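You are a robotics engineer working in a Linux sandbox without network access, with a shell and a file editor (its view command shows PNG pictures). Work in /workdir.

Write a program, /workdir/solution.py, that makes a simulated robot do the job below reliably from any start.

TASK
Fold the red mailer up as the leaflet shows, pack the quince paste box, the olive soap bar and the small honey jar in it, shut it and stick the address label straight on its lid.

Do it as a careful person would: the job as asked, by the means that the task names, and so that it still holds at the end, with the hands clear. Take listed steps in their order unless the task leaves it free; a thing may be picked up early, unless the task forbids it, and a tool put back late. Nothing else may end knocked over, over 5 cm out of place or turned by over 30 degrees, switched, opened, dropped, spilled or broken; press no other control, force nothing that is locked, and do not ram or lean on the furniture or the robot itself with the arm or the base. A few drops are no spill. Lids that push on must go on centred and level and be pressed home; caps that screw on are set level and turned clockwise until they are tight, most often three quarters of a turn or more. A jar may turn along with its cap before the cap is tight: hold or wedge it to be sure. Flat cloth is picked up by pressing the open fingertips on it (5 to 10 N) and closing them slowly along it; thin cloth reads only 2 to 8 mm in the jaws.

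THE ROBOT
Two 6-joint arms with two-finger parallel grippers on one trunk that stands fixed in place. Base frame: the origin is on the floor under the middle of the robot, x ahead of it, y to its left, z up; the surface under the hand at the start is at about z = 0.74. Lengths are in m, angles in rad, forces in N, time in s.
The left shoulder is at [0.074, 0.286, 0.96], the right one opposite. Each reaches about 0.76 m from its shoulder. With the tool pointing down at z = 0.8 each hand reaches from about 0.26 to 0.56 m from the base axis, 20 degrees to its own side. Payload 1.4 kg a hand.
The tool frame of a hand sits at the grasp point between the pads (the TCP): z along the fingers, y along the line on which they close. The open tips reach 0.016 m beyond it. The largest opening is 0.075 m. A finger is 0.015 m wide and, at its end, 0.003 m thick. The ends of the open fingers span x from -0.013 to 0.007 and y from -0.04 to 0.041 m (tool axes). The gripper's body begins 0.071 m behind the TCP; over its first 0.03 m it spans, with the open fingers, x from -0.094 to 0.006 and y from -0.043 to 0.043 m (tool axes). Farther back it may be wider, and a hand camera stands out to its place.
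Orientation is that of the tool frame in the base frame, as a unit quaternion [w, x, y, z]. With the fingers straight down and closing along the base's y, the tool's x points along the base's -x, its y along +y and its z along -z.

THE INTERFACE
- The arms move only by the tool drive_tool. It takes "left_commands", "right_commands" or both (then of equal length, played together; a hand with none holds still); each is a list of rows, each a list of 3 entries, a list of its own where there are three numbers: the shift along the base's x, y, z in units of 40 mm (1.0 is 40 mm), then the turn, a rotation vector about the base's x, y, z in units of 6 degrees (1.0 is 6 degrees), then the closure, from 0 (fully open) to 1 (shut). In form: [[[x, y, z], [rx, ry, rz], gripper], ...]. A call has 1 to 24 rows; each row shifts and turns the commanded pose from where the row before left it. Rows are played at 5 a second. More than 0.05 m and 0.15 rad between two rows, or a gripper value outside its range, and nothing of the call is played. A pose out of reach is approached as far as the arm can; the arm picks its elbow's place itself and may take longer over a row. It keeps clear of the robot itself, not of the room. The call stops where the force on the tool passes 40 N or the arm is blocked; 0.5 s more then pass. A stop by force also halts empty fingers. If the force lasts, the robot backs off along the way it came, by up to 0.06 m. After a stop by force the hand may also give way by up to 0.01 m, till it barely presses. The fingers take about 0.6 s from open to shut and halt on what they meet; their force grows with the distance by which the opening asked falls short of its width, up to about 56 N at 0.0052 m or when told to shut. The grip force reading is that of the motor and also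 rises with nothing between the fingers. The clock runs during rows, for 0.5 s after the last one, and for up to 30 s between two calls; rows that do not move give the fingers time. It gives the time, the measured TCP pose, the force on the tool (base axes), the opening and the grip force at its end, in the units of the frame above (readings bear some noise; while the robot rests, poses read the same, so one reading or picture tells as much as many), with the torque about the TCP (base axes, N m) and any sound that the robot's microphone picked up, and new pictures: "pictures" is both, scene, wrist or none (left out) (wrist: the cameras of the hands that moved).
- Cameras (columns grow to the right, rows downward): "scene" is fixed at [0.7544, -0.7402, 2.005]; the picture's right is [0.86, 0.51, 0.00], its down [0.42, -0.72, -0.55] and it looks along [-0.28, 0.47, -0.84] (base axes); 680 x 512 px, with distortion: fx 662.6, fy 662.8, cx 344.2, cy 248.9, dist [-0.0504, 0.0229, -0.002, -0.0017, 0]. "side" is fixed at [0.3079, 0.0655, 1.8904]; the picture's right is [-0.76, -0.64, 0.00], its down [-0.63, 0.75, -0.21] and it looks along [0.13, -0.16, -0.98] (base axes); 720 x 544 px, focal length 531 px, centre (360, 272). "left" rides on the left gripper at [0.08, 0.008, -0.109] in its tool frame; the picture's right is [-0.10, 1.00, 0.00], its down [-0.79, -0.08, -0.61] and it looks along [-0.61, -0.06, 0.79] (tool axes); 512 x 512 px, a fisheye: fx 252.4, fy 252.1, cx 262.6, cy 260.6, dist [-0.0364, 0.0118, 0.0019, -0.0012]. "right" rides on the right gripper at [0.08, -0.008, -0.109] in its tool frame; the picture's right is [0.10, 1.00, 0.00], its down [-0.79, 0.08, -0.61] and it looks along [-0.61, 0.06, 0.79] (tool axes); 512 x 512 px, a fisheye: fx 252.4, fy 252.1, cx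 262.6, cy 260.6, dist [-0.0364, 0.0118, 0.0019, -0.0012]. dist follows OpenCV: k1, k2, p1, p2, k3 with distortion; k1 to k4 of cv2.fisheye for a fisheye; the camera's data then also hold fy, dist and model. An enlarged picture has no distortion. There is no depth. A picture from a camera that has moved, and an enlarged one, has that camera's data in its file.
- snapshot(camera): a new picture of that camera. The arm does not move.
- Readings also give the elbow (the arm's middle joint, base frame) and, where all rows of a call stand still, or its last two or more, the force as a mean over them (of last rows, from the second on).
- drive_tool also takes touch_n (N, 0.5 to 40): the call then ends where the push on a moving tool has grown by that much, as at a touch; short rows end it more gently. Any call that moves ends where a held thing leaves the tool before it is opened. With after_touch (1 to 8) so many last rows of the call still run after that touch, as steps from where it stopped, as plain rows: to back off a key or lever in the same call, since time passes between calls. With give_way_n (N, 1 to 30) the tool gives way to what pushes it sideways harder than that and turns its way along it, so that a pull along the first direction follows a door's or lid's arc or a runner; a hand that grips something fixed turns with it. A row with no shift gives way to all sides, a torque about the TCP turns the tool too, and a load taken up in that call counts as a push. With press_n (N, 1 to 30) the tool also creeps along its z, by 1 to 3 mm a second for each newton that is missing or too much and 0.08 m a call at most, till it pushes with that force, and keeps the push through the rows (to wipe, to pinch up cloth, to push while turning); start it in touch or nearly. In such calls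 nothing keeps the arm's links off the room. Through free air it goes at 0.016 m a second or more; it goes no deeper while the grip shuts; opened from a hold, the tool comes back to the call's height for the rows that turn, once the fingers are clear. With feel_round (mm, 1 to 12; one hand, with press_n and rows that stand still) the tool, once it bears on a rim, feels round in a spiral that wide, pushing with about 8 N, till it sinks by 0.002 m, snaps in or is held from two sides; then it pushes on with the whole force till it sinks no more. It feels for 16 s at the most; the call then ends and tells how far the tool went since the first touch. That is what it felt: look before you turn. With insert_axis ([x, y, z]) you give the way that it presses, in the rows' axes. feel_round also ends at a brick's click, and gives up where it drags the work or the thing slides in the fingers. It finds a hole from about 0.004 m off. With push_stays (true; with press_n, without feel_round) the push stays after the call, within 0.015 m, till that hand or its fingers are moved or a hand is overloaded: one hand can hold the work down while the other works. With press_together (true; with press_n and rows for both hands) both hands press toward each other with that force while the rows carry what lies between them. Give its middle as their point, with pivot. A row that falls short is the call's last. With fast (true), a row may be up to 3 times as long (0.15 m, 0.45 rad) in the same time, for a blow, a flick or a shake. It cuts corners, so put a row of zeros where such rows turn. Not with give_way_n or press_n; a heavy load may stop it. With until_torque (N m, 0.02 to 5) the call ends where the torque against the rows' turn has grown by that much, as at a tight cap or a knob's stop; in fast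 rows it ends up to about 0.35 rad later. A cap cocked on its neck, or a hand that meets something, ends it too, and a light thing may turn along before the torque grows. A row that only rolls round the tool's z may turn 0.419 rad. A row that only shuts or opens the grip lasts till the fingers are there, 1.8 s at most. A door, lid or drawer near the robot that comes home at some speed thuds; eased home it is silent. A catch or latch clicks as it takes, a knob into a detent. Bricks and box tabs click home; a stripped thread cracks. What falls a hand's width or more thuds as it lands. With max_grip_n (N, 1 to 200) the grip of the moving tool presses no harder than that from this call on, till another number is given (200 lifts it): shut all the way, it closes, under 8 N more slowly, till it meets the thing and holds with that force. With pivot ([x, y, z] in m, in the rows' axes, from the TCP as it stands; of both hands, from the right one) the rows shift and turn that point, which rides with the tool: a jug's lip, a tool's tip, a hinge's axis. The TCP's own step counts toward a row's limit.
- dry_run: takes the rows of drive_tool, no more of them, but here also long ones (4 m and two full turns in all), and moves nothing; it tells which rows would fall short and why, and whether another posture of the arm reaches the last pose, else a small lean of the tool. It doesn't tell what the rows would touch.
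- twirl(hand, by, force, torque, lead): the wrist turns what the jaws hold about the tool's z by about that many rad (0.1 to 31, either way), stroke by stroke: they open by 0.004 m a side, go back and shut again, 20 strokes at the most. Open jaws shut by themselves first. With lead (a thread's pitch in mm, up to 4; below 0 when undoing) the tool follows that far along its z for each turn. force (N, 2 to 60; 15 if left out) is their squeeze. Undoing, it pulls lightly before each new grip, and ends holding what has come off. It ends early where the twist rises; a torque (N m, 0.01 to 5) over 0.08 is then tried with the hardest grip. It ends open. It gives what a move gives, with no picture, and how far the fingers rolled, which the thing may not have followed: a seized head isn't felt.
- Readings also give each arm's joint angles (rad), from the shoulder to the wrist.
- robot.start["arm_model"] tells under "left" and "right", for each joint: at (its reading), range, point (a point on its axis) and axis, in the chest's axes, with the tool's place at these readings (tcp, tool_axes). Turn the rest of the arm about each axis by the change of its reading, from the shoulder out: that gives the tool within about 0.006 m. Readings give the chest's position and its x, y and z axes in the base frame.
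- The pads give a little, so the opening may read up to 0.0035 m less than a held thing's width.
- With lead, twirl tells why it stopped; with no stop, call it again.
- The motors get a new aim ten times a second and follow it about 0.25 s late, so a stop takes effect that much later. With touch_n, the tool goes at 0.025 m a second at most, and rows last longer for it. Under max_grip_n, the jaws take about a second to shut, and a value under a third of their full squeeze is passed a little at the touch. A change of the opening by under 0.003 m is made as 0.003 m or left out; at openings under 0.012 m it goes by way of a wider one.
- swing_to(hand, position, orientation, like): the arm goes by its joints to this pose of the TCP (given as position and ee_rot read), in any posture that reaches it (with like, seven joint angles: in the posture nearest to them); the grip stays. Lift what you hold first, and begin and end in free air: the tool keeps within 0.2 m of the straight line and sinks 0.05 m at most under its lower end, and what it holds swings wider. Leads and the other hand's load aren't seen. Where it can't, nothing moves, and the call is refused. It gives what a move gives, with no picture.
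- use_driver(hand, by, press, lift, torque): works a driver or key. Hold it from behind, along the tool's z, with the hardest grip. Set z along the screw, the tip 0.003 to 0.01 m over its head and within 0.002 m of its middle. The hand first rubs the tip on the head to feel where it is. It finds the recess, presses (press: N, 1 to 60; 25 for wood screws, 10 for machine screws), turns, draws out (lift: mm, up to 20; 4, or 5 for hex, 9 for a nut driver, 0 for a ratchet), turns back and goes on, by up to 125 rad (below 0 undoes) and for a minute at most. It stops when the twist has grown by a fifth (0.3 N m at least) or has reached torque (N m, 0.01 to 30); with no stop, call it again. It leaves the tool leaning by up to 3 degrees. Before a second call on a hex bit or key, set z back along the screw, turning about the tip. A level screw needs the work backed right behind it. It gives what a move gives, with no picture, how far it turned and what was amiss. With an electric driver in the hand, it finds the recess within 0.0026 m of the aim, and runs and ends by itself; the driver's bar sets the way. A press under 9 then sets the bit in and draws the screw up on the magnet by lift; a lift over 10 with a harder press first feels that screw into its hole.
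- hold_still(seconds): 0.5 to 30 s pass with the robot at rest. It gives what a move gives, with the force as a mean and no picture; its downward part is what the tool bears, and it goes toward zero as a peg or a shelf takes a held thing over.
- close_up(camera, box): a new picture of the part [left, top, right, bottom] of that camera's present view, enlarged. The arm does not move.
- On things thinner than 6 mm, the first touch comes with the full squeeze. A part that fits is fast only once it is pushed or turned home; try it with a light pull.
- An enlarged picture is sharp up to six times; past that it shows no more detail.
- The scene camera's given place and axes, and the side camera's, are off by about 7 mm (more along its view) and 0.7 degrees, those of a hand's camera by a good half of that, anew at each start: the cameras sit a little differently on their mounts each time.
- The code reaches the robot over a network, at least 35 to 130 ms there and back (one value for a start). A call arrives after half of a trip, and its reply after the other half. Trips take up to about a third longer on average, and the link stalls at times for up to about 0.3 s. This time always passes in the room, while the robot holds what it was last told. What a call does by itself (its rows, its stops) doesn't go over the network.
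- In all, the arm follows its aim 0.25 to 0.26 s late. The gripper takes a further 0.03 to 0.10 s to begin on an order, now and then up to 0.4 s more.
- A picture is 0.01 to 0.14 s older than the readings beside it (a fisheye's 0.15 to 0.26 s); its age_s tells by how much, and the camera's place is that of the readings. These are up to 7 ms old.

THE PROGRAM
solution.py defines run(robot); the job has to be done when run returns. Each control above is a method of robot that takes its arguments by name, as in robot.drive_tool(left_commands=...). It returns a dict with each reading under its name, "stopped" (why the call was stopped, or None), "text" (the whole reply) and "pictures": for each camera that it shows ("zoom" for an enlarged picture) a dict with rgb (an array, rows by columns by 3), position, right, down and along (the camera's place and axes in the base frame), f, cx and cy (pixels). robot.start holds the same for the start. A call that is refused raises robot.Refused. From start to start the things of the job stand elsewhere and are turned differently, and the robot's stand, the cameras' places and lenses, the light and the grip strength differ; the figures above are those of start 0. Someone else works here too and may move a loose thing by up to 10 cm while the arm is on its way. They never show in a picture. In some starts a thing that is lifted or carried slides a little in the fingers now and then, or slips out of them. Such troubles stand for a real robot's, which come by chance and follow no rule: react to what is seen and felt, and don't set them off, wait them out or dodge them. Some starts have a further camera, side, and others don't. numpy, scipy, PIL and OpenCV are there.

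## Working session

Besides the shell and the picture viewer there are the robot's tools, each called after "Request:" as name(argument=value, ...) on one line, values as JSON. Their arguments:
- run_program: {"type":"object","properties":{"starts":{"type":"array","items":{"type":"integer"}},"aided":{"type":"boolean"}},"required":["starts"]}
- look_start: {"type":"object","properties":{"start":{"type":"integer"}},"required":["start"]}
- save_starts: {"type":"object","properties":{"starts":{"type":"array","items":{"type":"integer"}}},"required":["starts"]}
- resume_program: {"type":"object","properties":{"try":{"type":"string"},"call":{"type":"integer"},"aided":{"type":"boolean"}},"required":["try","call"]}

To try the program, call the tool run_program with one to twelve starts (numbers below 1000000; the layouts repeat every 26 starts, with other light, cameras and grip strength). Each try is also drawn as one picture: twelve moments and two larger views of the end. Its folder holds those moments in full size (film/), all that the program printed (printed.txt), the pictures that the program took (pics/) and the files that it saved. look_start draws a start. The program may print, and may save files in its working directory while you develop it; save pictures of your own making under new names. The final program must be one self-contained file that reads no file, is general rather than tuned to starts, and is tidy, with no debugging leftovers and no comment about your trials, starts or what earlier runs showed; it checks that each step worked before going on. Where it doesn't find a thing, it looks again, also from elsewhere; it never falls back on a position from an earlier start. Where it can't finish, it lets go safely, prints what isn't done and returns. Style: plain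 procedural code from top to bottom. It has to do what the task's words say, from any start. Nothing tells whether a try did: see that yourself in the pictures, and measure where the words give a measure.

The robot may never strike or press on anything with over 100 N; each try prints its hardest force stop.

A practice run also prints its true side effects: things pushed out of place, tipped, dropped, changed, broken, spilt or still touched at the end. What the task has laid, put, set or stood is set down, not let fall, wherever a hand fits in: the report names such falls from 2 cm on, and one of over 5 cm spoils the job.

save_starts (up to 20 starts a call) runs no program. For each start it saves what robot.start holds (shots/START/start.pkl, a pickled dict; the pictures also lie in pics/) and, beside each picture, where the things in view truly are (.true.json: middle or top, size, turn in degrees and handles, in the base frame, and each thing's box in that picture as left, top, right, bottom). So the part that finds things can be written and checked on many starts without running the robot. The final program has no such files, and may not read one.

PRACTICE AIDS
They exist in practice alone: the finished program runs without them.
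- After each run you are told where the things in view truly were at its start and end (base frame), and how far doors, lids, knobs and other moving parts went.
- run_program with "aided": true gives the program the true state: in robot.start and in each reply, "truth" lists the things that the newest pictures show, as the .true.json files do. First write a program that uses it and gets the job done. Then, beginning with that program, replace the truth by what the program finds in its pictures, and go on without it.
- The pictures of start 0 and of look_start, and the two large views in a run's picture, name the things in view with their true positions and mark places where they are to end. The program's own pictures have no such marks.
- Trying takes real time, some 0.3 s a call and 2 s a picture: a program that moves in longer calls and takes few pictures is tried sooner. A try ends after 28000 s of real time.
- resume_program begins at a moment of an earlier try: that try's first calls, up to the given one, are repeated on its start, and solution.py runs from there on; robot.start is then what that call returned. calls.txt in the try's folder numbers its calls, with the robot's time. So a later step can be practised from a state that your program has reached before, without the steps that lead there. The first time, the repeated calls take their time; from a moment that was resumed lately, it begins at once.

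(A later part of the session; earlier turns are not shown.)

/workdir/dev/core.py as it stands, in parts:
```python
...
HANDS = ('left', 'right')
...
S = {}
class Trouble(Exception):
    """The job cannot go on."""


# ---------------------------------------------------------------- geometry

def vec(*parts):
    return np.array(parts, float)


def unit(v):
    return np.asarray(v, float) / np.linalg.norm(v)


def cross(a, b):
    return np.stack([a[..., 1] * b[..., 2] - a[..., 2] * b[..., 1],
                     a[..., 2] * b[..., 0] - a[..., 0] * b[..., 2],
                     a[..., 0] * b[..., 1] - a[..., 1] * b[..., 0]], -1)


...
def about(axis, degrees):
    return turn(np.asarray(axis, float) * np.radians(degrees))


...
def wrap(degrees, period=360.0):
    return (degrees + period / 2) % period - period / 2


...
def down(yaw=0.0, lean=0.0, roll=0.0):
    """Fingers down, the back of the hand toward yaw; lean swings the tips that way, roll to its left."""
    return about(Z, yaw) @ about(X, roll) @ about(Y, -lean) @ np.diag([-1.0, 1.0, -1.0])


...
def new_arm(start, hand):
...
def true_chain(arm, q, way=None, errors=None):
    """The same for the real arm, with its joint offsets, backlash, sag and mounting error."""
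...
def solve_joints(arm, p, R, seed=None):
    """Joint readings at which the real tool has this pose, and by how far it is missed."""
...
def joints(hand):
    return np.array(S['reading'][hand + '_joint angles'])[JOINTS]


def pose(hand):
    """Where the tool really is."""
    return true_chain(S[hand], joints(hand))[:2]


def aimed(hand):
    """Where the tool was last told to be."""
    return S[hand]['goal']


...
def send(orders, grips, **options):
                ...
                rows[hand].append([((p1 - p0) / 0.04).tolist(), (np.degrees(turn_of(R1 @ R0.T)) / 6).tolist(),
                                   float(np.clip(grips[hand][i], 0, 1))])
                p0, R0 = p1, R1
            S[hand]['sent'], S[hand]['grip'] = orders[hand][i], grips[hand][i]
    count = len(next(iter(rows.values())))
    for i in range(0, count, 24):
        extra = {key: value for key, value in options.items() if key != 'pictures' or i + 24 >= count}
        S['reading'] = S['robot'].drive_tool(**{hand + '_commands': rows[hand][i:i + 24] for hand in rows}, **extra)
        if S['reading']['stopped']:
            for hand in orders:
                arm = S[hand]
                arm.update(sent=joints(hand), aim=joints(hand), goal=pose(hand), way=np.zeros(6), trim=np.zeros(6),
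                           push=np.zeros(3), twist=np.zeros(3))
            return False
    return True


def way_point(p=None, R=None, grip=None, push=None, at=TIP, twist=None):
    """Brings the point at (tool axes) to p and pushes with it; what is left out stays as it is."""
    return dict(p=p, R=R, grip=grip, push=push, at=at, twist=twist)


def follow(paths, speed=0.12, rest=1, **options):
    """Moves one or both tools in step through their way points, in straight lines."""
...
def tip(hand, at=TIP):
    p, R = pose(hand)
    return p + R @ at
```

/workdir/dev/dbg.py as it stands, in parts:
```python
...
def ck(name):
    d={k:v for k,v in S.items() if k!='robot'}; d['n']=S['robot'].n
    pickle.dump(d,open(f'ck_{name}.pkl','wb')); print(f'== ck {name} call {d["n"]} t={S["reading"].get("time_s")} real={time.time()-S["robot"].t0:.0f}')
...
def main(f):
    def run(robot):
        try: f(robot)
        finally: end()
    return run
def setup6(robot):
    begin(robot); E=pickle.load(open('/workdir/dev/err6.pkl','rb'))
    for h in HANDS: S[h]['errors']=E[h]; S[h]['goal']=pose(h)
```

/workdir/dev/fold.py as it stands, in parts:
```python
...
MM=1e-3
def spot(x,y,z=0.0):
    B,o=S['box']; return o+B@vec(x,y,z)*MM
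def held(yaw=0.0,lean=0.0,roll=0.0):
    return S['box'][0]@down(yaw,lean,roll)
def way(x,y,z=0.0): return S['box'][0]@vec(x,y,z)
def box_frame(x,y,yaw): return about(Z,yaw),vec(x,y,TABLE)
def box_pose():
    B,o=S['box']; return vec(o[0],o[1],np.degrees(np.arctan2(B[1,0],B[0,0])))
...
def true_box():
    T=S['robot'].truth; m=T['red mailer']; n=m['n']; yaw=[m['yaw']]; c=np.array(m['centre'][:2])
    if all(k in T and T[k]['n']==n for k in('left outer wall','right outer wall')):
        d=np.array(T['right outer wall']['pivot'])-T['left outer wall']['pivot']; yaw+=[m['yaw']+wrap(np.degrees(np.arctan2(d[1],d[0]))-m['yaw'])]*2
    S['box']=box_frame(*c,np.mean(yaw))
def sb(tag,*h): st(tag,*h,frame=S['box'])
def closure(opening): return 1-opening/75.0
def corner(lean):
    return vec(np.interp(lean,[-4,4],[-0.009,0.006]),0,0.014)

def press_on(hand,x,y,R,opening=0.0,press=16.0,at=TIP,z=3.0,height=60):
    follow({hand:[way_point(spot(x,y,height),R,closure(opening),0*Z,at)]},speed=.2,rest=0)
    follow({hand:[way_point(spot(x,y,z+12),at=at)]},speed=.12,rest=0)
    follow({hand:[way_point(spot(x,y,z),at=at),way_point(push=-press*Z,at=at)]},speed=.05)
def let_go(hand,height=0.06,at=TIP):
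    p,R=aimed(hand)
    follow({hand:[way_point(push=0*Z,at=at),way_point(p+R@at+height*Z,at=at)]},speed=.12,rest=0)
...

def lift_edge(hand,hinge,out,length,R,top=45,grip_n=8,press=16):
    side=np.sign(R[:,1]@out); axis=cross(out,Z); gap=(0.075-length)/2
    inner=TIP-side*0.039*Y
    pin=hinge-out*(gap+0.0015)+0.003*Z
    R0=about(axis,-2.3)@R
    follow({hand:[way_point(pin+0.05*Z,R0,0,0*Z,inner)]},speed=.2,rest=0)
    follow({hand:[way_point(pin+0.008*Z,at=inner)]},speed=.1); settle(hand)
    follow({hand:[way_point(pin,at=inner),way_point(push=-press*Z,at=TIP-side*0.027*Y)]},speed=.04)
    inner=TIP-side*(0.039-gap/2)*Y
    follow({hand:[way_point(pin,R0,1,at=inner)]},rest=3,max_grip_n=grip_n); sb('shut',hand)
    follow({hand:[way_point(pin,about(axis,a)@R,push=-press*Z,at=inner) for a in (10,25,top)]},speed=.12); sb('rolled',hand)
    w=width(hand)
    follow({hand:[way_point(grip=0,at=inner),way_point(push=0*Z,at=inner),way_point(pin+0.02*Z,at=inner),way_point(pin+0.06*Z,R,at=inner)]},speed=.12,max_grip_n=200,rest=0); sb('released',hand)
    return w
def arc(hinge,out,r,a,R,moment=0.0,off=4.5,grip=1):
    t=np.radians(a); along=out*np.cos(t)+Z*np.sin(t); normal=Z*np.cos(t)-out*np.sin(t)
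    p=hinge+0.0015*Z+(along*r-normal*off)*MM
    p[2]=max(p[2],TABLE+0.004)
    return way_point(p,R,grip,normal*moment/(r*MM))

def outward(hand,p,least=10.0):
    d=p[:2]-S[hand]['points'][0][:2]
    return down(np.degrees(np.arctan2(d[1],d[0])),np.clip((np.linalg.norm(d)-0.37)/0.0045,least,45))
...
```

```bash
cd /workdir
python3 - <<'E'
s=open('dev/fold.py').read()
s=s[:s.index('def outward(')]
s=s.replace("    follow({hand:[way_point(spot(x,y,height),R,closure(opening),0*Z,at)]},speed=.2,rest=0)\n    follow({hand:[way_point(spot(x,y,z+12),at=at)]},speed=.12,rest=0)\n    follow({hand:[way_point(spot(x,y,z),at=at),way_point(push=-press*Z,at=at)]},speed=.05)",
"    travel(hand,spot(x,y,height),R,closure(opening),at)\n    follow({hand:[way_point(spot(x,y,z+15),at=at),way_point(spot(x,y,z+5),at=at),way_point(spot(x,y,z),at=at),way_point(push=-press*Z,at=at)]})")
s=s.replace("    follow({hand:[way_point(pin+0.05*Z,R0,0,0*Z,inner)]},speed=.2,rest=0)\n","    travel(hand,pin+0.05*Z,R0,0,inner)\n").replace("grip_n=8,press=16","grip_n=6,press=19")
s+='''
def reach(hand,p,R,at=TIP):
    arm=S[hand]; seed=arm['at'].copy()
    d=p[:2]-arm['points'][0][:2]
    seed[:]=np.arctan2(d[1],d[0])*arm['axes'][0][2],0.5,1.4,1.2,1.57,0
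    q,miss=solve_joints(arm,p-R@at,R,seed)
    return q if miss<1e-3 else None
def route(hand,p,R,grip=None,at=TIP):
    arm=S[hand]; q=reach(hand,p,R,at); p0,R0=aimed(hand); p0=p0+R0@at
    if q is None: q=solve_joints(arm,p-R@at,R)[0]; print('   unreachable',hand,p)
    n=int(np.abs(q-arm['aim']).max()/0.4)+1
    return [way_point(p0+t*(p-p0),true_chain(arm,arm['aim']+t*(q-arm['aim']))[1] if t<1 else R,grip,0*Z,at) for t in np.arange(1,n+1)/n]
def travel(hand,p,R,grip=None,at=TIP,**options):
    return follow({hand:route(hand,p,R,grip,at)},speed=.22,rest=0,**options)
def azimuth(hand,p):
    d=p[:2]-S[hand]['points'][0][:2]; return np.degrees(np.arctan2(d[1],d[0]))
def outward(hand,p,least=0.0):
    d=p[:2]-S[hand]['points'][0][:2]
    lean=np.clip((np.linalg.norm(d)-0.39)/0.0042,least,45)
    return down(azimuth(hand,p),lean),corner(lean)
OTHER=dict(left='right',right='left')
SIDE=dict(left=1,right=-1)
MIDDLE=vec(0,55,0)
CATCHES=[((205,-56.2),(0,1)),((128,158),(-.82,.57)),((82,266),(-1,0)),((-140,113),(.48,-.87)),((-205,56.2),(0,-1)),((-151.5,-90),(1,0)),((112,-121),(0,1))]
def stroke_plan(hand,pivot,point,inward,spin):
    """How far this hand can turn the blank by pushing one point of its rim"""
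    best=[]
    start=point-0.015*inward
    if start[0]<0.345 or SIDE[hand]*(point[1]-pivot[1])<0.07: return best
    yaw=np.degrees(np.arctan2(inward[1],inward[0]))+90
    for flip in (0,180):
      for lean in (0,20,-15):
        path=[]
        for a in np.linspace(0,spin,int(abs(spin)/7)+2):
            T=about(Z,a); p=pivot+T@(point-0.003*inward-pivot); R=T@down(yaw+flip,lean)
            if p[0]<0.27 or SIDE[hand]*(p[1]-pivot[1])<0.07 or reach(hand,p+0.03*Z,R,corner(lean)) is None: break
            path.append((a,p,R,corner(lean)))
        if len(path)>len(best)+bool(best): best=path
    return best
def turn_blank(spin):
    pivot=spot(*MIDDLE); m=vec(np.sign(spin),1,1); plans=[]
    for hand in HANDS:
        for (x,y),(u,v) in CATCHES:
            inward=way(*(vec(u,v,0)*m)); plans.append((stroke_plan(hand,pivot,spot(*(vec(x,y,0)*m)),inward,spin),hand,inward))
    path,hand,inward=max(plans,key=lambda plan:len(plan[0])); print('stroke',hand,path[-1][0],path[0][1]*1000,path[-1][1]*1000)
    R,at=outward(OTHER[hand],pivot,15)
    _,p,Rp,tip_at=path[0]
    travel(hand,p-0.012*inward+0.06*Z,Rp,1,tip_at)
    press_on(OTHER[hand],*MIDDLE[:2],R,0,4,at)
    follow({hand:[way_point(p-0.012*inward+0.008*Z,at=tip_at),way_point(p-0.012*inward,push=-2*Z,at=tip_at)]},speed=.1); sb('down',hand)
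    follow({hand:[way_point(p,R_,push=about(Z,a)@inward*2.5-2*Z,at=tip_at) for a,p,R_,_ in path]},speed=.1); sb('pushed',hand,OTHER[hand])
    a=path[-1][0]; back=about(Z,a)@inward
    follow({hand:[way_point(tip(hand,tip_at)-0.01*back+0.01*Z,push=0*Z,at=tip_at),way_point(path[-1][1]+0.07*Z,at=tip_at)],
            OTHER[hand]:[way_point(push=0*Z,at=at),way_point(pivot+0.07*Z,at=at)]},speed=.15,rest=0)
def shift_blank(move_by):
    c=spot(*MIDDLE,)+0.003*Z; hand='left' if c[1]+move_by[1]/2>0 else 'right'
    end=c+1.4*move_by; R,at=outward(hand,max(c,end,key=lambda p:np.linalg.norm(p[:2]-S[hand]['points'][0][:2])))
    stow(OTHER[hand])
    press_on(hand,*MIDDLE[:2],R,0,4,at)
    follow({hand:[way_point(push=2.2*unit(move_by)-4*Z,at=at),way_point(end,at=at)]},speed=.08); sb('shifted',hand)
    follow({hand:[way_point(tip(hand,at),push=0*Z,at=at),way_point(tip(hand,at)+0.06*Z,at=at)]},rest=0)
def stow(hand):
    p=vec(.33,.32*SIDE[hand],.9)
    if np.linalg.norm(tip(hand)-p)>.05: travel(hand,p,down(0))
def place_blank(x,y,yaw):
    for i in range(8):
        true_box(); spin=wrap(yaw-box_pose()[2]); B,o=box_frame(x,y,yaw); d=o+B@MIDDLE*MM-spot(*MIDDLE); print('place',box_pose(),d*1000)
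        if np.linalg.norm(d)>(.015 if abs(spin)<3 else .03): shift_blank(d)
        elif abs(spin)>=3: turn_blank(spin)
        else: return
'''
open('dev/fold.py','w').write(s)
E
cat > solution.py <<'E'
import sys
sys.path.insert(0,'/workdir/dev')
from fold import *
@main
def run(robot):
    setup6(robot); true_box()
    place_blank(.40,-.05,0)
    ck('a')
    stow('left')
    lift_edge('right',spot(-30,-61.5),way(0,-1),.063,held(0,22),top=40); true_box()
    travel('right',spot(0,-200,120),held(0,0,45),1)
    lift_edge('left',spot(0,244.3),way(0,1),.0557,held(0)); true_box()
    ck('b')
    press_on('right',0,-35,held(0,0,45),z=5); sb('hold','right')
    h,u=spot(0,61.5),way(0,1)
    P=lambda r,a,roll,m=0: arc(h,u,r,a,held(0,0,-roll),m)
    follow({'left':[way_point(spot(0,320,60),held(0,0,-45),1),P(255,0,45),P(220,0,45)]},speed=.12); sb('under','left')
    follow({'left':[P(215,10,50),P(200,25,55,.1),P(170,45,60,.15)]},speed=.12); sb('45','left')
    follow({'left':[P(130,65,60,.2),P(100,85,50,.25)]},speed=.12); sb('85','left')
    follow({'left':[P(90,100,42,.25),P(90,115,35,.3),P(90,135,20,.3)]},speed=.12,pictures='scene'); sb('135','left','right')
    S['robot'].hold_still(seconds=5)
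    follow({'left':[P(90,115,35),P(90,90,45),P(90,60,60),P(120,40,60)]},speed=.15,pictures='scene'); sb('rel','left')
    let_go('right',.1); true_box()
    ck('c')
E
python3 - <<'E'
import re
s=open('/workdir/dev/fold.py').read()
s=s.replace("def lift_edge(hand,hinge,out,length,R,top=45,grip_n=6,press=19):\n    side=np.sign(R[:,1]@out); axis=cross(out,Z); gap=(0.075-length)/2\n    inner=TIP-side*0.039*Y",
"def lift_edge(hand,hinge,out,length,R,top=45,grip_n=6,press=19):\n    side=np.sign(R[:,1]@out); axis=cross(out,Z); gap=(0.075-length)/2\n    TIP=corner(np.degrees(np.arcsin(-R[2,0])))\n    inner=TIP-side*0.039*Y")
open('/workdir/dev/fold.py','w').write(s)
import sys,pickle; sys.path.insert(0,'/workdir/dev')
from fold import *
st6=pickle.load(open('/workdir/shots/6/start.pkl','rb'))
for h in HANDS: S[h]=new_arm(st6,h); print(S[h]['axes'][0],S[h]['low'],S[h]['high'])
print(down(0,22)[2,0])
import time; t=time.time()
for h in HANDS:
  for yaw in (-150,-100,0,100,150): print(h,yaw,reach(h,vec(.35,.1*SIDE[h],.75),down(yaw)))
print(time.time()-t)
E
```

```text
[ 0.  0. -1.] [-2.6 -1.5  0.  -1.5  0.  -2.1] [3.  2.1 3.1 1.5 3.1 2.1]
[0. 0. 1.] [-2.6 -1.5  0.  -1.5  0.  -2.1] [3.  2.1 3.1 1.5 3.1 2.1]
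-0.374606593415912
left -150 [ 0.7  0.6  2.   0.5  1.6 -1.9]
left -100 [ 0.7  0.7  1.9  0.6  1.6 -1. ]
left 0 [0.5 0.7 1.8 0.7 1.6 0.5]
left 100 None
left 150 None
right -150 None
right -100 None
right 0 [0.5 0.7 1.8 0.7 1.6 0.5]
right 100 [ 0.7  0.7  1.9  0.6  1.6 -1. ]
right 150 [ 0.7  0.6  2.   0.5  1.6 -1.9]
0.08164310455322266
```

Request:
run_program(starts=[6], aided=true)

```text
start 6: the program ran to its end; ended at 198 s after 84 calls; force stops 1, the hardest at 40 N; side effects: none; picture: runs/022_start6/film.png
truly, at the start (base frame, m): red mailer middle [0.38, -0.051, 0.741], turned -84.0 degrees; quince paste box middle [0.555, 0.309, 0.749], turned 170.0 degrees; red mailer inside top [0.384, -0.051, 0.743], turned -84.0 degrees; olive soap bar middle [0.338, 0.341, 0.749], turned 68.0 degrees; small honey jar middle [0.404, -0.472, 0.759], turned -104.0 degrees; address label middle [0.532, -0.446, 0.815], turned -114.0 degrees; red mailer left front ear middle [0.276, 0.062, 0.741], turned to -0.0 degrees (shut 90.0, open 0.0); red mailer right inner wall middle [0.4, -0.249, 0.741], turned to 0.0 degrees (shut 90.0, open 0.0); red mailer right wall top middle [0.397, -0.215, 0.741], turned to 0.0 degrees (shut 90.0, open 0.0); red mailer right outer wall middle [0.393, -0.18, 0.741], turned to 0.0 degrees (shut 90.0, open 0.0); red mailer right front ear middle [0.301, -0.182, 0.741], turned to -0.0 degrees (shut 90.0, open 0.0); red mailer left outer wall middle [0.367, 0.078, 0.741], turned to 0.0 degrees (shut 90.0, open 0.0); red mailer left wall top middle [0.363, 0.113, 0.741], turned to 0.0 degrees (shut 90.0, open 0.0); red mailer left inner wall middle [0.36, 0.147, 0.741], turned to 0.0 degrees (shut 90.0, open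 0.0); red mailer front wall middle [0.288, -0.06, 0.741], turned to 0.0 degrees (shut 90.0, open 0.0); red mailer right back ear middle [0.484, -0.163, 0.741], turned to 0.0 degrees (shut 90.0, open 0.0)
truly, at the end (base frame, m): red mailer middle [0.412, -0.039, 0.742], turned -91.0 degrees; quince paste box middle [0.555, 0.309, 0.749], turned 170.0 degrees; red mailer inside top [0.416, -0.039, 0.743], turned -91.0 degrees; olive soap bar middle [0.338, 0.341, 0.749], turned 68.0 degrees; small honey jar middle [0.404, -0.472, 0.759], turned -104.0 degrees; address label middle [0.532, -0.446, 0.815], turned -114.0 degrees; red mailer left back ear middle [0.506, 0.082, 0.742], turned to 0.0 degrees (shut 90.0, open 0.0); red mailer back wall middle [0.505, -0.04, 0.742], turned to 0.0 degrees (shut 90.0, open 0.0); red mailer left outer wall middle [0.415, 0.091, 0.742], turned to 0.0 degrees (shut 90.0, open 0.0); red mailer front wall middle [0.32, -0.037, 0.742], turned to 0.0 degrees (shut 90.0, open 0.0); red mailer left front ear middle [0.323, 0.086, 0.742], turned to 0.0 degrees (shut 90.0, open 0.0); red mailer left wall top middle [0.416, 0.126, 0.742], turned to 0.0 degrees (shut 90.0, open 0.0); red mailer left lid wing middle [0.6, 0.068, 0.742], turned to 0.2 degrees (shut 90.0, open 0.0); red mailer left inner wall middle [0.416, 0.161, 0.742], turned to 0.0 degrees (shut 90.0, open 0.0); red mailer lid middle [0.597, -0.042, 0.742], turned to -0.0 degrees (shut 90.0, open 0.0); red mailer right back ear middle [0.502, -0.163, 0.742], turned to 0.1 degrees (shut 90.0, open 0.0)
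truly, parts that move: red mailer left front ear turns from 90 (shut) to 0 (open) degrees: -0 at the start, -0 to -0 on the way, 0 at the end; red mailer right inner wall turns from 90 (shut) to 0 (open) degrees: 0 at the start, 0 to 0 on the way, 0 at the end; red mailer right wall top turns from 90 (shut) to 0 (open) degrees: 0 at the start, 0 to 0 on the way, 0 at the end; red mailer right outer wall turns from 90 (shut) to 0 (open) degrees: 0 at the start, 0 to 0 on the way, -0 at the end; red mailer right front ear turns from 90 (shut) to 0 (open) degrees: -0 at the start, -0 to -0 on the way, 0 at the end; red mailer left outer wall turns from 90 (shut) to 0 (open) degrees: 0 at the start, 0 to 0 on the way, 0 at the end; red mailer left wall top turns from 90 (shut) to 0 (open) degrees: 0 at the start, 0 to 0 on the way, 0 at the end; red mailer left inner wall turns from 90 (shut) to 0 (open) degrees: 0 at the start, 0 to 0 on the way, 0 at the end
 MISS35
[65] released: r [-15.1 -90.1 64.2] e[ 9.1 0.3 -1. ] r[-10.3 7.3 17.5] F[-4.9 6.1 -0.5] w74.9  box[350, -14, 742] y-83 t0 MISS36
   unreachable right [ 0.2 -0.   0.9]
  !! call 66 right hand out of reach, approached as far as the arm can: row 6 (row 6: the arm would meet the robot's body; short by 0.007 m and 0.052 rad)
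   unreachable left [0.6 0.  0.8]
  !! call 70 stopped stopped in row 5 (left hand): the arm was blocked (hand on something outside); the commanded pose is now the measured one
  !! call 72 stopped stopped in row 17 (left hand): the force on the tool passed its limit at 40 N (the readings are from after the stop); the commanded pose is now the measured one
[73] shut: l [-44.9 196.8 8. ] e[-46.6 -71.6 6.2] r[ 4.7 -5.2 -0.6] F[0.5 0.1 7.3] w18.6  box[367, -17, 742] y-86 t0 MISS89
[74] rolled: l [-32.3 208.6 2.2] e[-28.6 -45.8 -22.8] r[-14.7 17. 6.6] F[-0.8 -4.6 20.8] w0.0  box[389, -19, 742] y-87 t0 MISS81
[75] released: l [-45.2 203.6 37.4] e[-46.5 -65. -25.8] r[ 5.3 -3.5 -1.3] F[-4.3 -6. -5.5] w74.9  box[414, -35, 742] y-92 t0 MISS84
== ck b call 75 t=173.9 real=200
   unreachable right [ 0.4 -0.   0.8]
  !! call 76 right hand out of reach, approached as far as the arm can: row 5 (row 5: joint 6 at its end (1 is at the shoulder); short by 0.021 m and 0.07 rad)
  !! call 77 right hand out of reach, approached as far as the arm can: row 1 (row 1: joint 6 at its end (1 is at the shoulder); short by 0.013 m and 0.017 rad)
[77] hold: r [-21.2 -74.5 50.8] e[-21. -36. 48.4] r[-20. -10.6 15.5] F[-1.9 -0.7 4. ] w0.0  box[414, -35, 742] y-92 t0 MISS27
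[78] under: l [-102.6 84.1 7.4] e[-105.8 -204.3 6.3] r[ 32.1 -13.5 4. ] F[-0.6 8.1 11.9] w0.0  box[414, -35, 742] y-92 t0 MISS276
[79] 45: l [-53.6 73.7 43.1] e[ -58.6 -119.9 -70.7] r[ 46.1 -23.3 6.5] F[-1.9 -2.9 -3.8] w0.0  box[412, -39, 742] y-91 t0 MISS244
[80] 85: l [-8.2 38.1 54.5] e[-13.1 -43.3 -43.5] r[ 34.1 -23.2 3.8] F[1.4 5.1 2.2] w0.0  box[412, -39, 742] y-91 t0 MISS158
[81] 135: l [20.2 0.4 53.5] e[ 17.9 -2.7 -14.8] r[ 9. -10.2 -0.4] F[1.9 3.2 3. ] w0.0 r [-20.6 -73.8 49.5] e[-20.4 -35.4 47. ] r[-20. -10.5 15.3] F[ 0.8 -1.2 3.6] w0.0  box[412, -39, 742] y-91 t0 MISS85
[83] rel: l [-46.2 55.8 20.6] e[ -51. -108.3 -50. ] r[ 42.5 -22.8 5.6] F[2.3 5.9 3.6] w0.0  box[412, -39, 742] y-91 t0 MISS154
  !! call 84 right hand out of reach, approached as far as the arm can: row 4 (row 4: joint 6 at its end (1 is at the shoulder); short by 0.011 m and 0.035 rad)
== ck c call 84 t=198.0 real=221
```

```bash
cd /workdir; head -32 runs/022_start6/printed.txt
```

```text
place [  0.4  -0.1 -84.1] [-34.7  50.4   0. ]
[4] shifted: r [-79.2 21.9 5.3] e[ 0.6 1.9 -0. ] r[ 0.6 -0.5 -0.2] F[ 8.6 -5.2 5.9] w0.0  box[356, -12, 741] y-84 t0 
place [  0.4  -0.  -84. ] [-10.7  11.3   0. ]
stroke left 77.53846153846155 [456.2 140.7 740. ] [277.   69.9 740. ]
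  !! call 6 left hand out of reach, approached as far as the arm can: row 10 (row 10: the arm would meet the other arm; short by 0.007 m and 0.035 rad)
[9] down: l [-182. 101.3 14.3] e[-35.1 -25.3 14.3] r[-0.3 -0.2 10.8] F[-1. 0.3 1.7] w0.0  box[356, -12, 742] y-84 t0 
[11] pushed: l [-109.2 -85.8 21.6] e[-19.9 -16.2 21.6] r[ 0.4 -4. 11.3] F[ 2.5 5. -2.5] w0.0 r [-0.1 61. 5.4] e[ 3.9 -0.4 0.2] r[ 0. -1.1 -0.7] F[0.8 0.5 8.9] w0.0  box[356, -12, 742] y-84 t0 
place [  0.4  -0.  -84.1] [-10.7  11.3   0. ]
stroke left 77.62706856281295 [456.4 140.6 740. ] [277.   69.8 740. ]
[16] down: l [-185.5 101.5 13.5] e[-38.5 -25. 13.5] r[-0.6 0.2 11.2] F[ 0.1 -1.5 2.2] w0.0  box[356, -12, 742] y-84 t0 
[18] pushed: l [-109.6 -84.4 22.2] e[-20.4 -14.8 22.2] r[ 0.8 -3.4 11.4] F[ 3.8 5.9 -2.8] w0.0 r [ 0.4 62. 5.2] e[4.3 0.6 0. ] r[-0.1 -1.1 -0.9] F[-0.3 0.7 8.7] w0.0  box[356, -12, 742] y-84 t0 
place [  0.4  -0.  -84.1] [-10.7  11.3   0. ]
stroke left 77.62706856281295 [456.4 140.6 740. ] [277.   69.8 740. ]
[23] down: l [-186.1 100.6 14.6] e[-39.1 -25.8 14.7] r[-0.7 0.2 11.1] F[-1.2 -0.7 2.7] w0.0  box[356, -12, 742] y-84 t0 
[25] pushed: l [-109.6 -84.4 22.7] e[-20.5 -14.9 22.7] r[ 1. -3.6 11.3] F[ 2.3 4.5 -2.1] w0.0 r [ 1.4 62.1 5.4] e[5.4 0.6 0.3] r[ 0. -1.1 -1.1] F[-0.9 0.2 8.9] w0.0  box[356, -12, 742] y-84 t0 
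place [  0.4  -0.  -84.1] [-10.7  11.3   0. ]
stroke left 77.62706856281295 [456.4 140.6 740. ] [277.   69.8 740. ]
[30] down: l [-184.7 102.4 15.1] e[-37.8 -24.2 15.1] r[-0.2 -0.1 11. ] F[ 0.7 -0.7 3.3] w0.0  box[356, -12, 742] y-84 t0 
[32] pushed: l [-110. -85.7 22.9] e[-20.8 -16.2 22.9] r[ 0.8 -3.6 11.1] F[ 1.8 3.1 -2.2] w0.0 r [ 0.4 61.9 5.2] e[4.4 0.4 0.1] r[ 0.1 -1. -1. ] F[ 1.3 -2.2 8. ] w0.0  box[356, -12, 742] y-84 t0 
place [  0.4  -0.  -84.1] [-10.7  11.3   0. ]
stroke left 77.62706856281295 [456.4 140.6 740. ] [277.   69.8 740. ]
[37] down: l [-185.1 101.3 15.6] e[-38.2 -25.3 15.6] r[-0.3 -0.2 11. ] F[0.4 0.2 3. ] w0.0  box[356, -12, 742] y-84 t0 
[39] pushed: l [-108.5 -85.6 23.6] e[-19.4 -16.1 23.6] r[ 0.9 -3.6 11.3] F[ 3.7 4.5 -2.4] w0.0 r [-0.4 61.3 5. ] e[ 3.5 -0.2 -0.2] r[-0. -1. -1.] F[-0.3 0.4 10.2] w0.0  box[356, -12, 742] y-84 t0 
place [  0.4  -0.  -84.1] [-10.7  11.3   0. ]
stroke left 77.62706856281295 [456.4 140.6 740. ] [277.   69.8 740. ]
[44] down: l [-186.2 99.1 14.7] e[-39.2 -27.4 14.7] r[-0.7 0.1 11.1] F[ 0.1 -1.5 3. ] w0.0  box[356, -12, 742] y-84 t0 
[46] pushed: l [-109.6 -85.4 23.3] e[-20.5 -15.9 23.2] r[ 0.9 -3.7 11.1] F[ 2.9 4.8 -3. ] w0.0 r [ 0.2 62.3 4.8] e[ 4.2 0.9 -0.4] r[-0.1 -1.1 -1.2] F[-1.4 1.7 9.6] w0.0  box[356, -12, 742] y-84 t0 
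place [  0.4  -0.  -84.1] [-10.7  11.3   0. ]
stroke left 77.62706856281295 [456.4 140.6 740. ] [277.   69.8 740. ]
[51] down: l [-185.6 100.5 15.4] e[-38.7 -25.9 15.4] r[-0.6 -0.1 10.9] F[ 0.1 -0.1 2.3] w0.0  box[356, -12, 742] y-84 t0 
[53] pushed: l [-108.2 -85.3 23.6] e[-19. -15.8 23.6] r[ 0.9 -3.7 11.3] F[ 3. 5. -2.6] w0.0 r [-0.2 61.1 5.4] e[ 3.7 -0.3 0.2] r[-0.1 -1.1 -1.1] F[ 1.5 -0.6 8.7] w0.0  box[356, -11, 742] y-84 t0 
== ck a call 54 t=123.2 real=143
```

```bash
cd /workdir; python3 - <<'E'
s=open('dev/core.py').read()
a=s.index("        if S['reading']['stopped']:"); b=s.index("def way_point")
s=s[:a]+'''        short = [hand for hand in orders if hand + ' hand out of reach' in S['reading']['text']]
        if S['reading']['stopped'] or short:
            for hand in orders:
                start_afresh(hand, told=bool(S['reading']['stopped']))
            raise Balked('the arm was held up')


def start_afresh(hand, told):
    """After a stop or a row that fell short: makes the measured pose the commanded one."""
    if not told:
        S['reading'] = S['robot'].swing_to(hand=hand, position=S['reading'][hand + '_position'],
                                           orientation=S['reading'][hand + '_ee_rot'])
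    S[hand].update(sent=joints(hand), aim=joints(hand), goal=pose(hand), way=np.zeros(6), trim=np.zeros(6),
                   push=np.zeros(3), twist=np.zeros(3))


'''+s[b:]
s=s.replace('''    """The job cannot go on."""
''','''    """The job cannot go on."""


class Balked(Exception):
    """A step did not go as planned and has to be begun again."""
''')
open('dev/core.py','w').write(s)
s=open('dev/dbg.py').read()
s=s.replace("        try: f(robot)\n","        try: f(robot)\n        except (Balked,Trouble) as e:\n            import traceback; print(''.join(traceback.format_tb(e.__traceback__)[1:3]),repr(e))\n")
open('dev/dbg.py','w').write(s)
s=open('dev/fold.py').read()
s=s.replace("""    travel(hand,p-0.012*inward+0.06*Z,Rp,1,tip_at)
    press_on(OTHER[hand],*MIDDLE[:2],R,0,4,at)
""","""    press_on(OTHER[hand],*MIDDLE[:2],R,0,4,at)
    travel(hand,p-0.012*inward+0.06*Z,Rp,1,tip_at)
""")
s=s.replace("way_point(pivot+0.07*Z,at=at)]},speed=.15,rest=0)\n","way_point(pivot+0.07*Z,at=at)]},speed=.15,rest=0)\n    stow(*HANDS)\n")
s=s.replace("    stow(OTHER[hand])\n","").replace("way_point(tip(hand,at)+0.06*Z,at=at)]},rest=0)\n","way_point(tip(hand,at)+0.06*Z,at=at)]},rest=0)\n    stow(hand)\n")
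s=s.replace("""def stow(hand):
    p=vec(.33,.32*SIDE[hand],.9)
    if np.linalg.norm(tip(hand)-p)>.05: travel(hand,p,down(0))
""","""def stow(*hands):
    follow({hand:route(hand,vec(.33,.3*SIDE[hand],.9),down(0)) for hand in hands},speed=.25,rest=0)
""")
s=s.replace("print('   unreachable',hand,p)","raise Trouble(f'unreachable {hand} {p*1000}')").replace("print('place',box_pose(),d*1000)","print('place',box_pose()*[1000,1000,1],d*1000)")
open('dev/fold.py','w').write(s)
s=open('solution.py').read()
s=s.replace("    place_blank","    stow(*HANDS); place_blank").replace("    stow('left')\n","")
open('solution.py','w').write(s)
E
```

```text
(no output)
```

Request:
run_program(starts=[6], aided=true)

```text
start 6: the program ran to its end; ended at 21 s after 10 calls; force stops 0; side effects: fp box is still touched; picture: runs/023_start6/film.png
truly, at the start (base frame, m): red mailer middle [0.38, -0.051, 0.741], turned -84.0 degrees; quince paste box middle [0.555, 0.309, 0.749], turned 170.0 degrees; red mailer inside top [0.384, -0.051, 0.743], turned -84.0 degrees; olive soap bar middle [0.338, 0.341, 0.749], turned 68.0 degrees; small honey jar middle [0.404, -0.472, 0.759], turned -104.0 degrees; address label middle [0.532, -0.446, 0.815], turned -114.0 degrees; red mailer left front ear middle [0.276, 0.062, 0.741], turned to -0.0 degrees (shut 90.0, open 0.0); red mailer right inner wall middle [0.4, -0.249, 0.741], turned to 0.0 degrees (shut 90.0, open 0.0); red mailer right wall top middle [0.397, -0.215, 0.741], turned to 0.0 degrees (shut 90.0, open 0.0); red mailer right outer wall middle [0.393, -0.18, 0.741], turned to 0.0 degrees (shut 90.0, open 0.0); red mailer right front ear middle [0.301, -0.182, 0.741], turned to -0.0 degrees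 (shut 90.0, open 0.0); red mailer left outer wall middle [0.367, 0.078, 0.741], turned to 0.0 degrees (shut 90.0, open 0.0); red mailer left wall top middle [0.363, 0.113, 0.741], turned to 0.0 degrees (shut 90.0, open 0.0); red mailer left inner wall middle [0.36, 0.147, 0.741], turned to 0.0 degrees (shut 90.0, open 0.0); red mailer front wall middle [0.288, -0.06, 0.741], turned to 0.0 degrees (shut 90.0, open 0.0); red mailer right back ear middle [0.484, -0.163, 0.741], turned to 0.0 degrees (shut 90.0, open 0.0)
truly, at the end (base frame, m): red mailer middle [0.358, -0.014, 0.741], turned -84.0 degrees; quince paste box middle [0.555, 0.309, 0.749], turned 170.0 degrees; red mailer inside top [0.362, -0.014, 0.743], turned -84.0 degrees; olive soap bar middle [0.338, 0.341, 0.749], turned 68.0 degrees; small honey jar middle [0.404, -0.472, 0.759], turned -104.0 degrees; address label middle [0.532, -0.446, 0.815], turned -114.0 degrees; red mailer back wall middle [0.451, -0.005, 0.741], turned to 0.0 degrees (shut 90.0, open 0.0); red mailer left back ear middle [0.437, 0.117, 0.742], turned to 0.1 degrees (shut 90.0, open 0.0); red mailer right back ear middle [0.462, -0.126, 0.742], turned to 0.0 degrees (shut 90.0, open 0.0); red mailer lid middle [0.542, 0.005, 0.741], turned to -0.0 degrees (shut 90.0, open 0.0); red mailer left wall top middle [0.341, 0.15, 0.742], turned to -0.0 degrees (shut 90.0, open 0.0); red mailer left inner wall middle [0.338, 0.184, 0.742], turned to 0.0 degrees (shut 90.0, open 0.0); red mailer left outer wall middle [0.345, 0.115, 0.742], turned to 0.0 degrees (shut 90.0, open 0.0); red mailer left lid wing middle [0.531, 0.115, 0.742], turned to 0.0 degrees (shut 90.0, open 0.0); red mailer right outer wall middle [0.371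, -0.143, 0.742], turned to 0.0 degrees (shut 90.0, open 0.0); red mailer front wall middle [0.266, -0.023, 0.742], turned to 0.0 degrees (shut 90.0, open 0.0)
truly, parts that move: red mailer left front ear turns from 90 (shut) to 0 (open) degrees: -0 at the start, -0 to -0 on the way, 0 at the end; red mailer right inner wall turns from 90 (shut) to 0 (open) degrees: 0 at the start, 0 to 0 on the way, 0 at the end; red mailer right wall top turns from 90 (shut) to 0 (open) degrees: 0 at the start, 0 to 0 on the way, -0 at the end; red mailer right outer wall turns from 90 (shut) to 0 (open) degrees: 0 at the start, 0 to 0 on the way, 0 at the end; red mailer right front ear turns from 90 (shut) to 0 (open) degrees: -0 at the start, -0 to -0 on the way, 0 at the end; red mailer left outer wall turns from 90 (shut) to 0 (open) degrees: 0 at the start, 0 to 0 on the way, 0 at the end; red mailer left wall top turns from 90 (shut) to 0 (open) degrees: 0 at the start, 0 to 0 on the way, -0 at the end; red mailer left inner wall turns from 90 (shut) to 0 (open) degrees: 0 at the start, 0 to 0 on the way, 0 at the end
place [380.  -51.  -84.1] [-34.7  50.4   0. ]
[4] shifted: r [-79.4 21.4 5.6] e[0.4 1.4 0.3] r[ 0.4 -0.4 -0.4] F[ 7.6 -5.9 6.4] w0.0  box[358, -14, 741] y-84 t0 
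place [358.  -14.  -84.1] [-12.7  13.4   0. ]
stroke left 77.64532798181182 [458.5 138.5 740. ] [279.   67.8 740. ]
  !! call 9 left hand out of reach, approached as far as the arm can: row 10 (row 10: the arm would meet the other arm; short by 0.006 m and 0.035 rad)
  File "solution.py", line 7, in run
    stow(*HANDS); place_blank(.40,-.05,0)
                  ~~~~~~~~~~~^^^^^^^^^^^^
  File "/workdir/dev/fold.py", line 124, in place_blank
    elif abs(spin)>=3: turn_blank(spin)
                       ~~~~~~~~~~^^^^^^
 Balked('the arm was held up')
```

```bash
cd /workdir; ls; ls dev runs; cat solution.py
```

```text
dev
geo.py
ov.py
pics
runs
shots
solution.py
start0
dev:
__pycache__
cal6.pkl
core.py
dbg.py
err6.pkl
fold.py
kin.py
lay.py
lg.py
mont.py
rb.py
rect.py
t1.py
t2.py
t3.py
t4.py
t5.py
t6.py
t7.py
vis.py

runs:
002_start0
003_start0
004_start6
005_start6
006_start6
007_start6
008_start6
009_start6
010_start6
011_start6
012_start6
013_start6
014_start6
015_start6
016_start6
017_start6
018_start6
019_start6
020_start6
021_start6
022_start6
023_start6
import sys
sys.path.insert(0,'/workdir/dev')
from fold import *
@main
def run(robot):
    setup6(robot); true_box()
    stow(*HANDS); place_blank(.40,-.05,0)
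    ck('a')
    lift_edge('right',spot(-30,-61.5),way(0,-1),.063,held(0,22),top=40); true_box()
    travel('right',spot(0,-200,120),held(0,0,45),1)
    lift_edge('left',spot(0,244.3),way(0,1),.0557,held(0)); true_box()
    ck('b')
    press_on('right',0,-35,held(0,0,45),z=5); sb('hold','right')
    h,u=spot(0,61.5),way(0,1)
    P=lambda r,a,roll,m=0: arc(h,u,r,a,held(0,0,-roll),m)
    follow({'left':[way_point(spot(0,320,60),held(0,0,-45),1),P(255,0,45),P(220,0,45)]},speed=.12); sb('under','left')
    follow({'left':[P(215,10,50),P(200,25,55,.1),P(170,45,60,.15)]},speed=.12); sb('45','left')
    follow({'left':[P(130,65,60,.2),P(100,85,50,.25)]},speed=.12); sb('85','left')
    follow({'left':[P(90,100,42,.25),P(90,115,35,.3),P(90,135,20,.3)]},speed=.12,pictures='scene'); sb('135','left','right')
    S['robot'].hold_still(seconds=5)
    follow({'left':[P(90,115,35),P(90,90,45),P(90,60,60),P(120,40,60)]},speed=.15,pictures='scene'); sb('rel','left')
    let_go('right',.1); true_box()
    ck('c')
```

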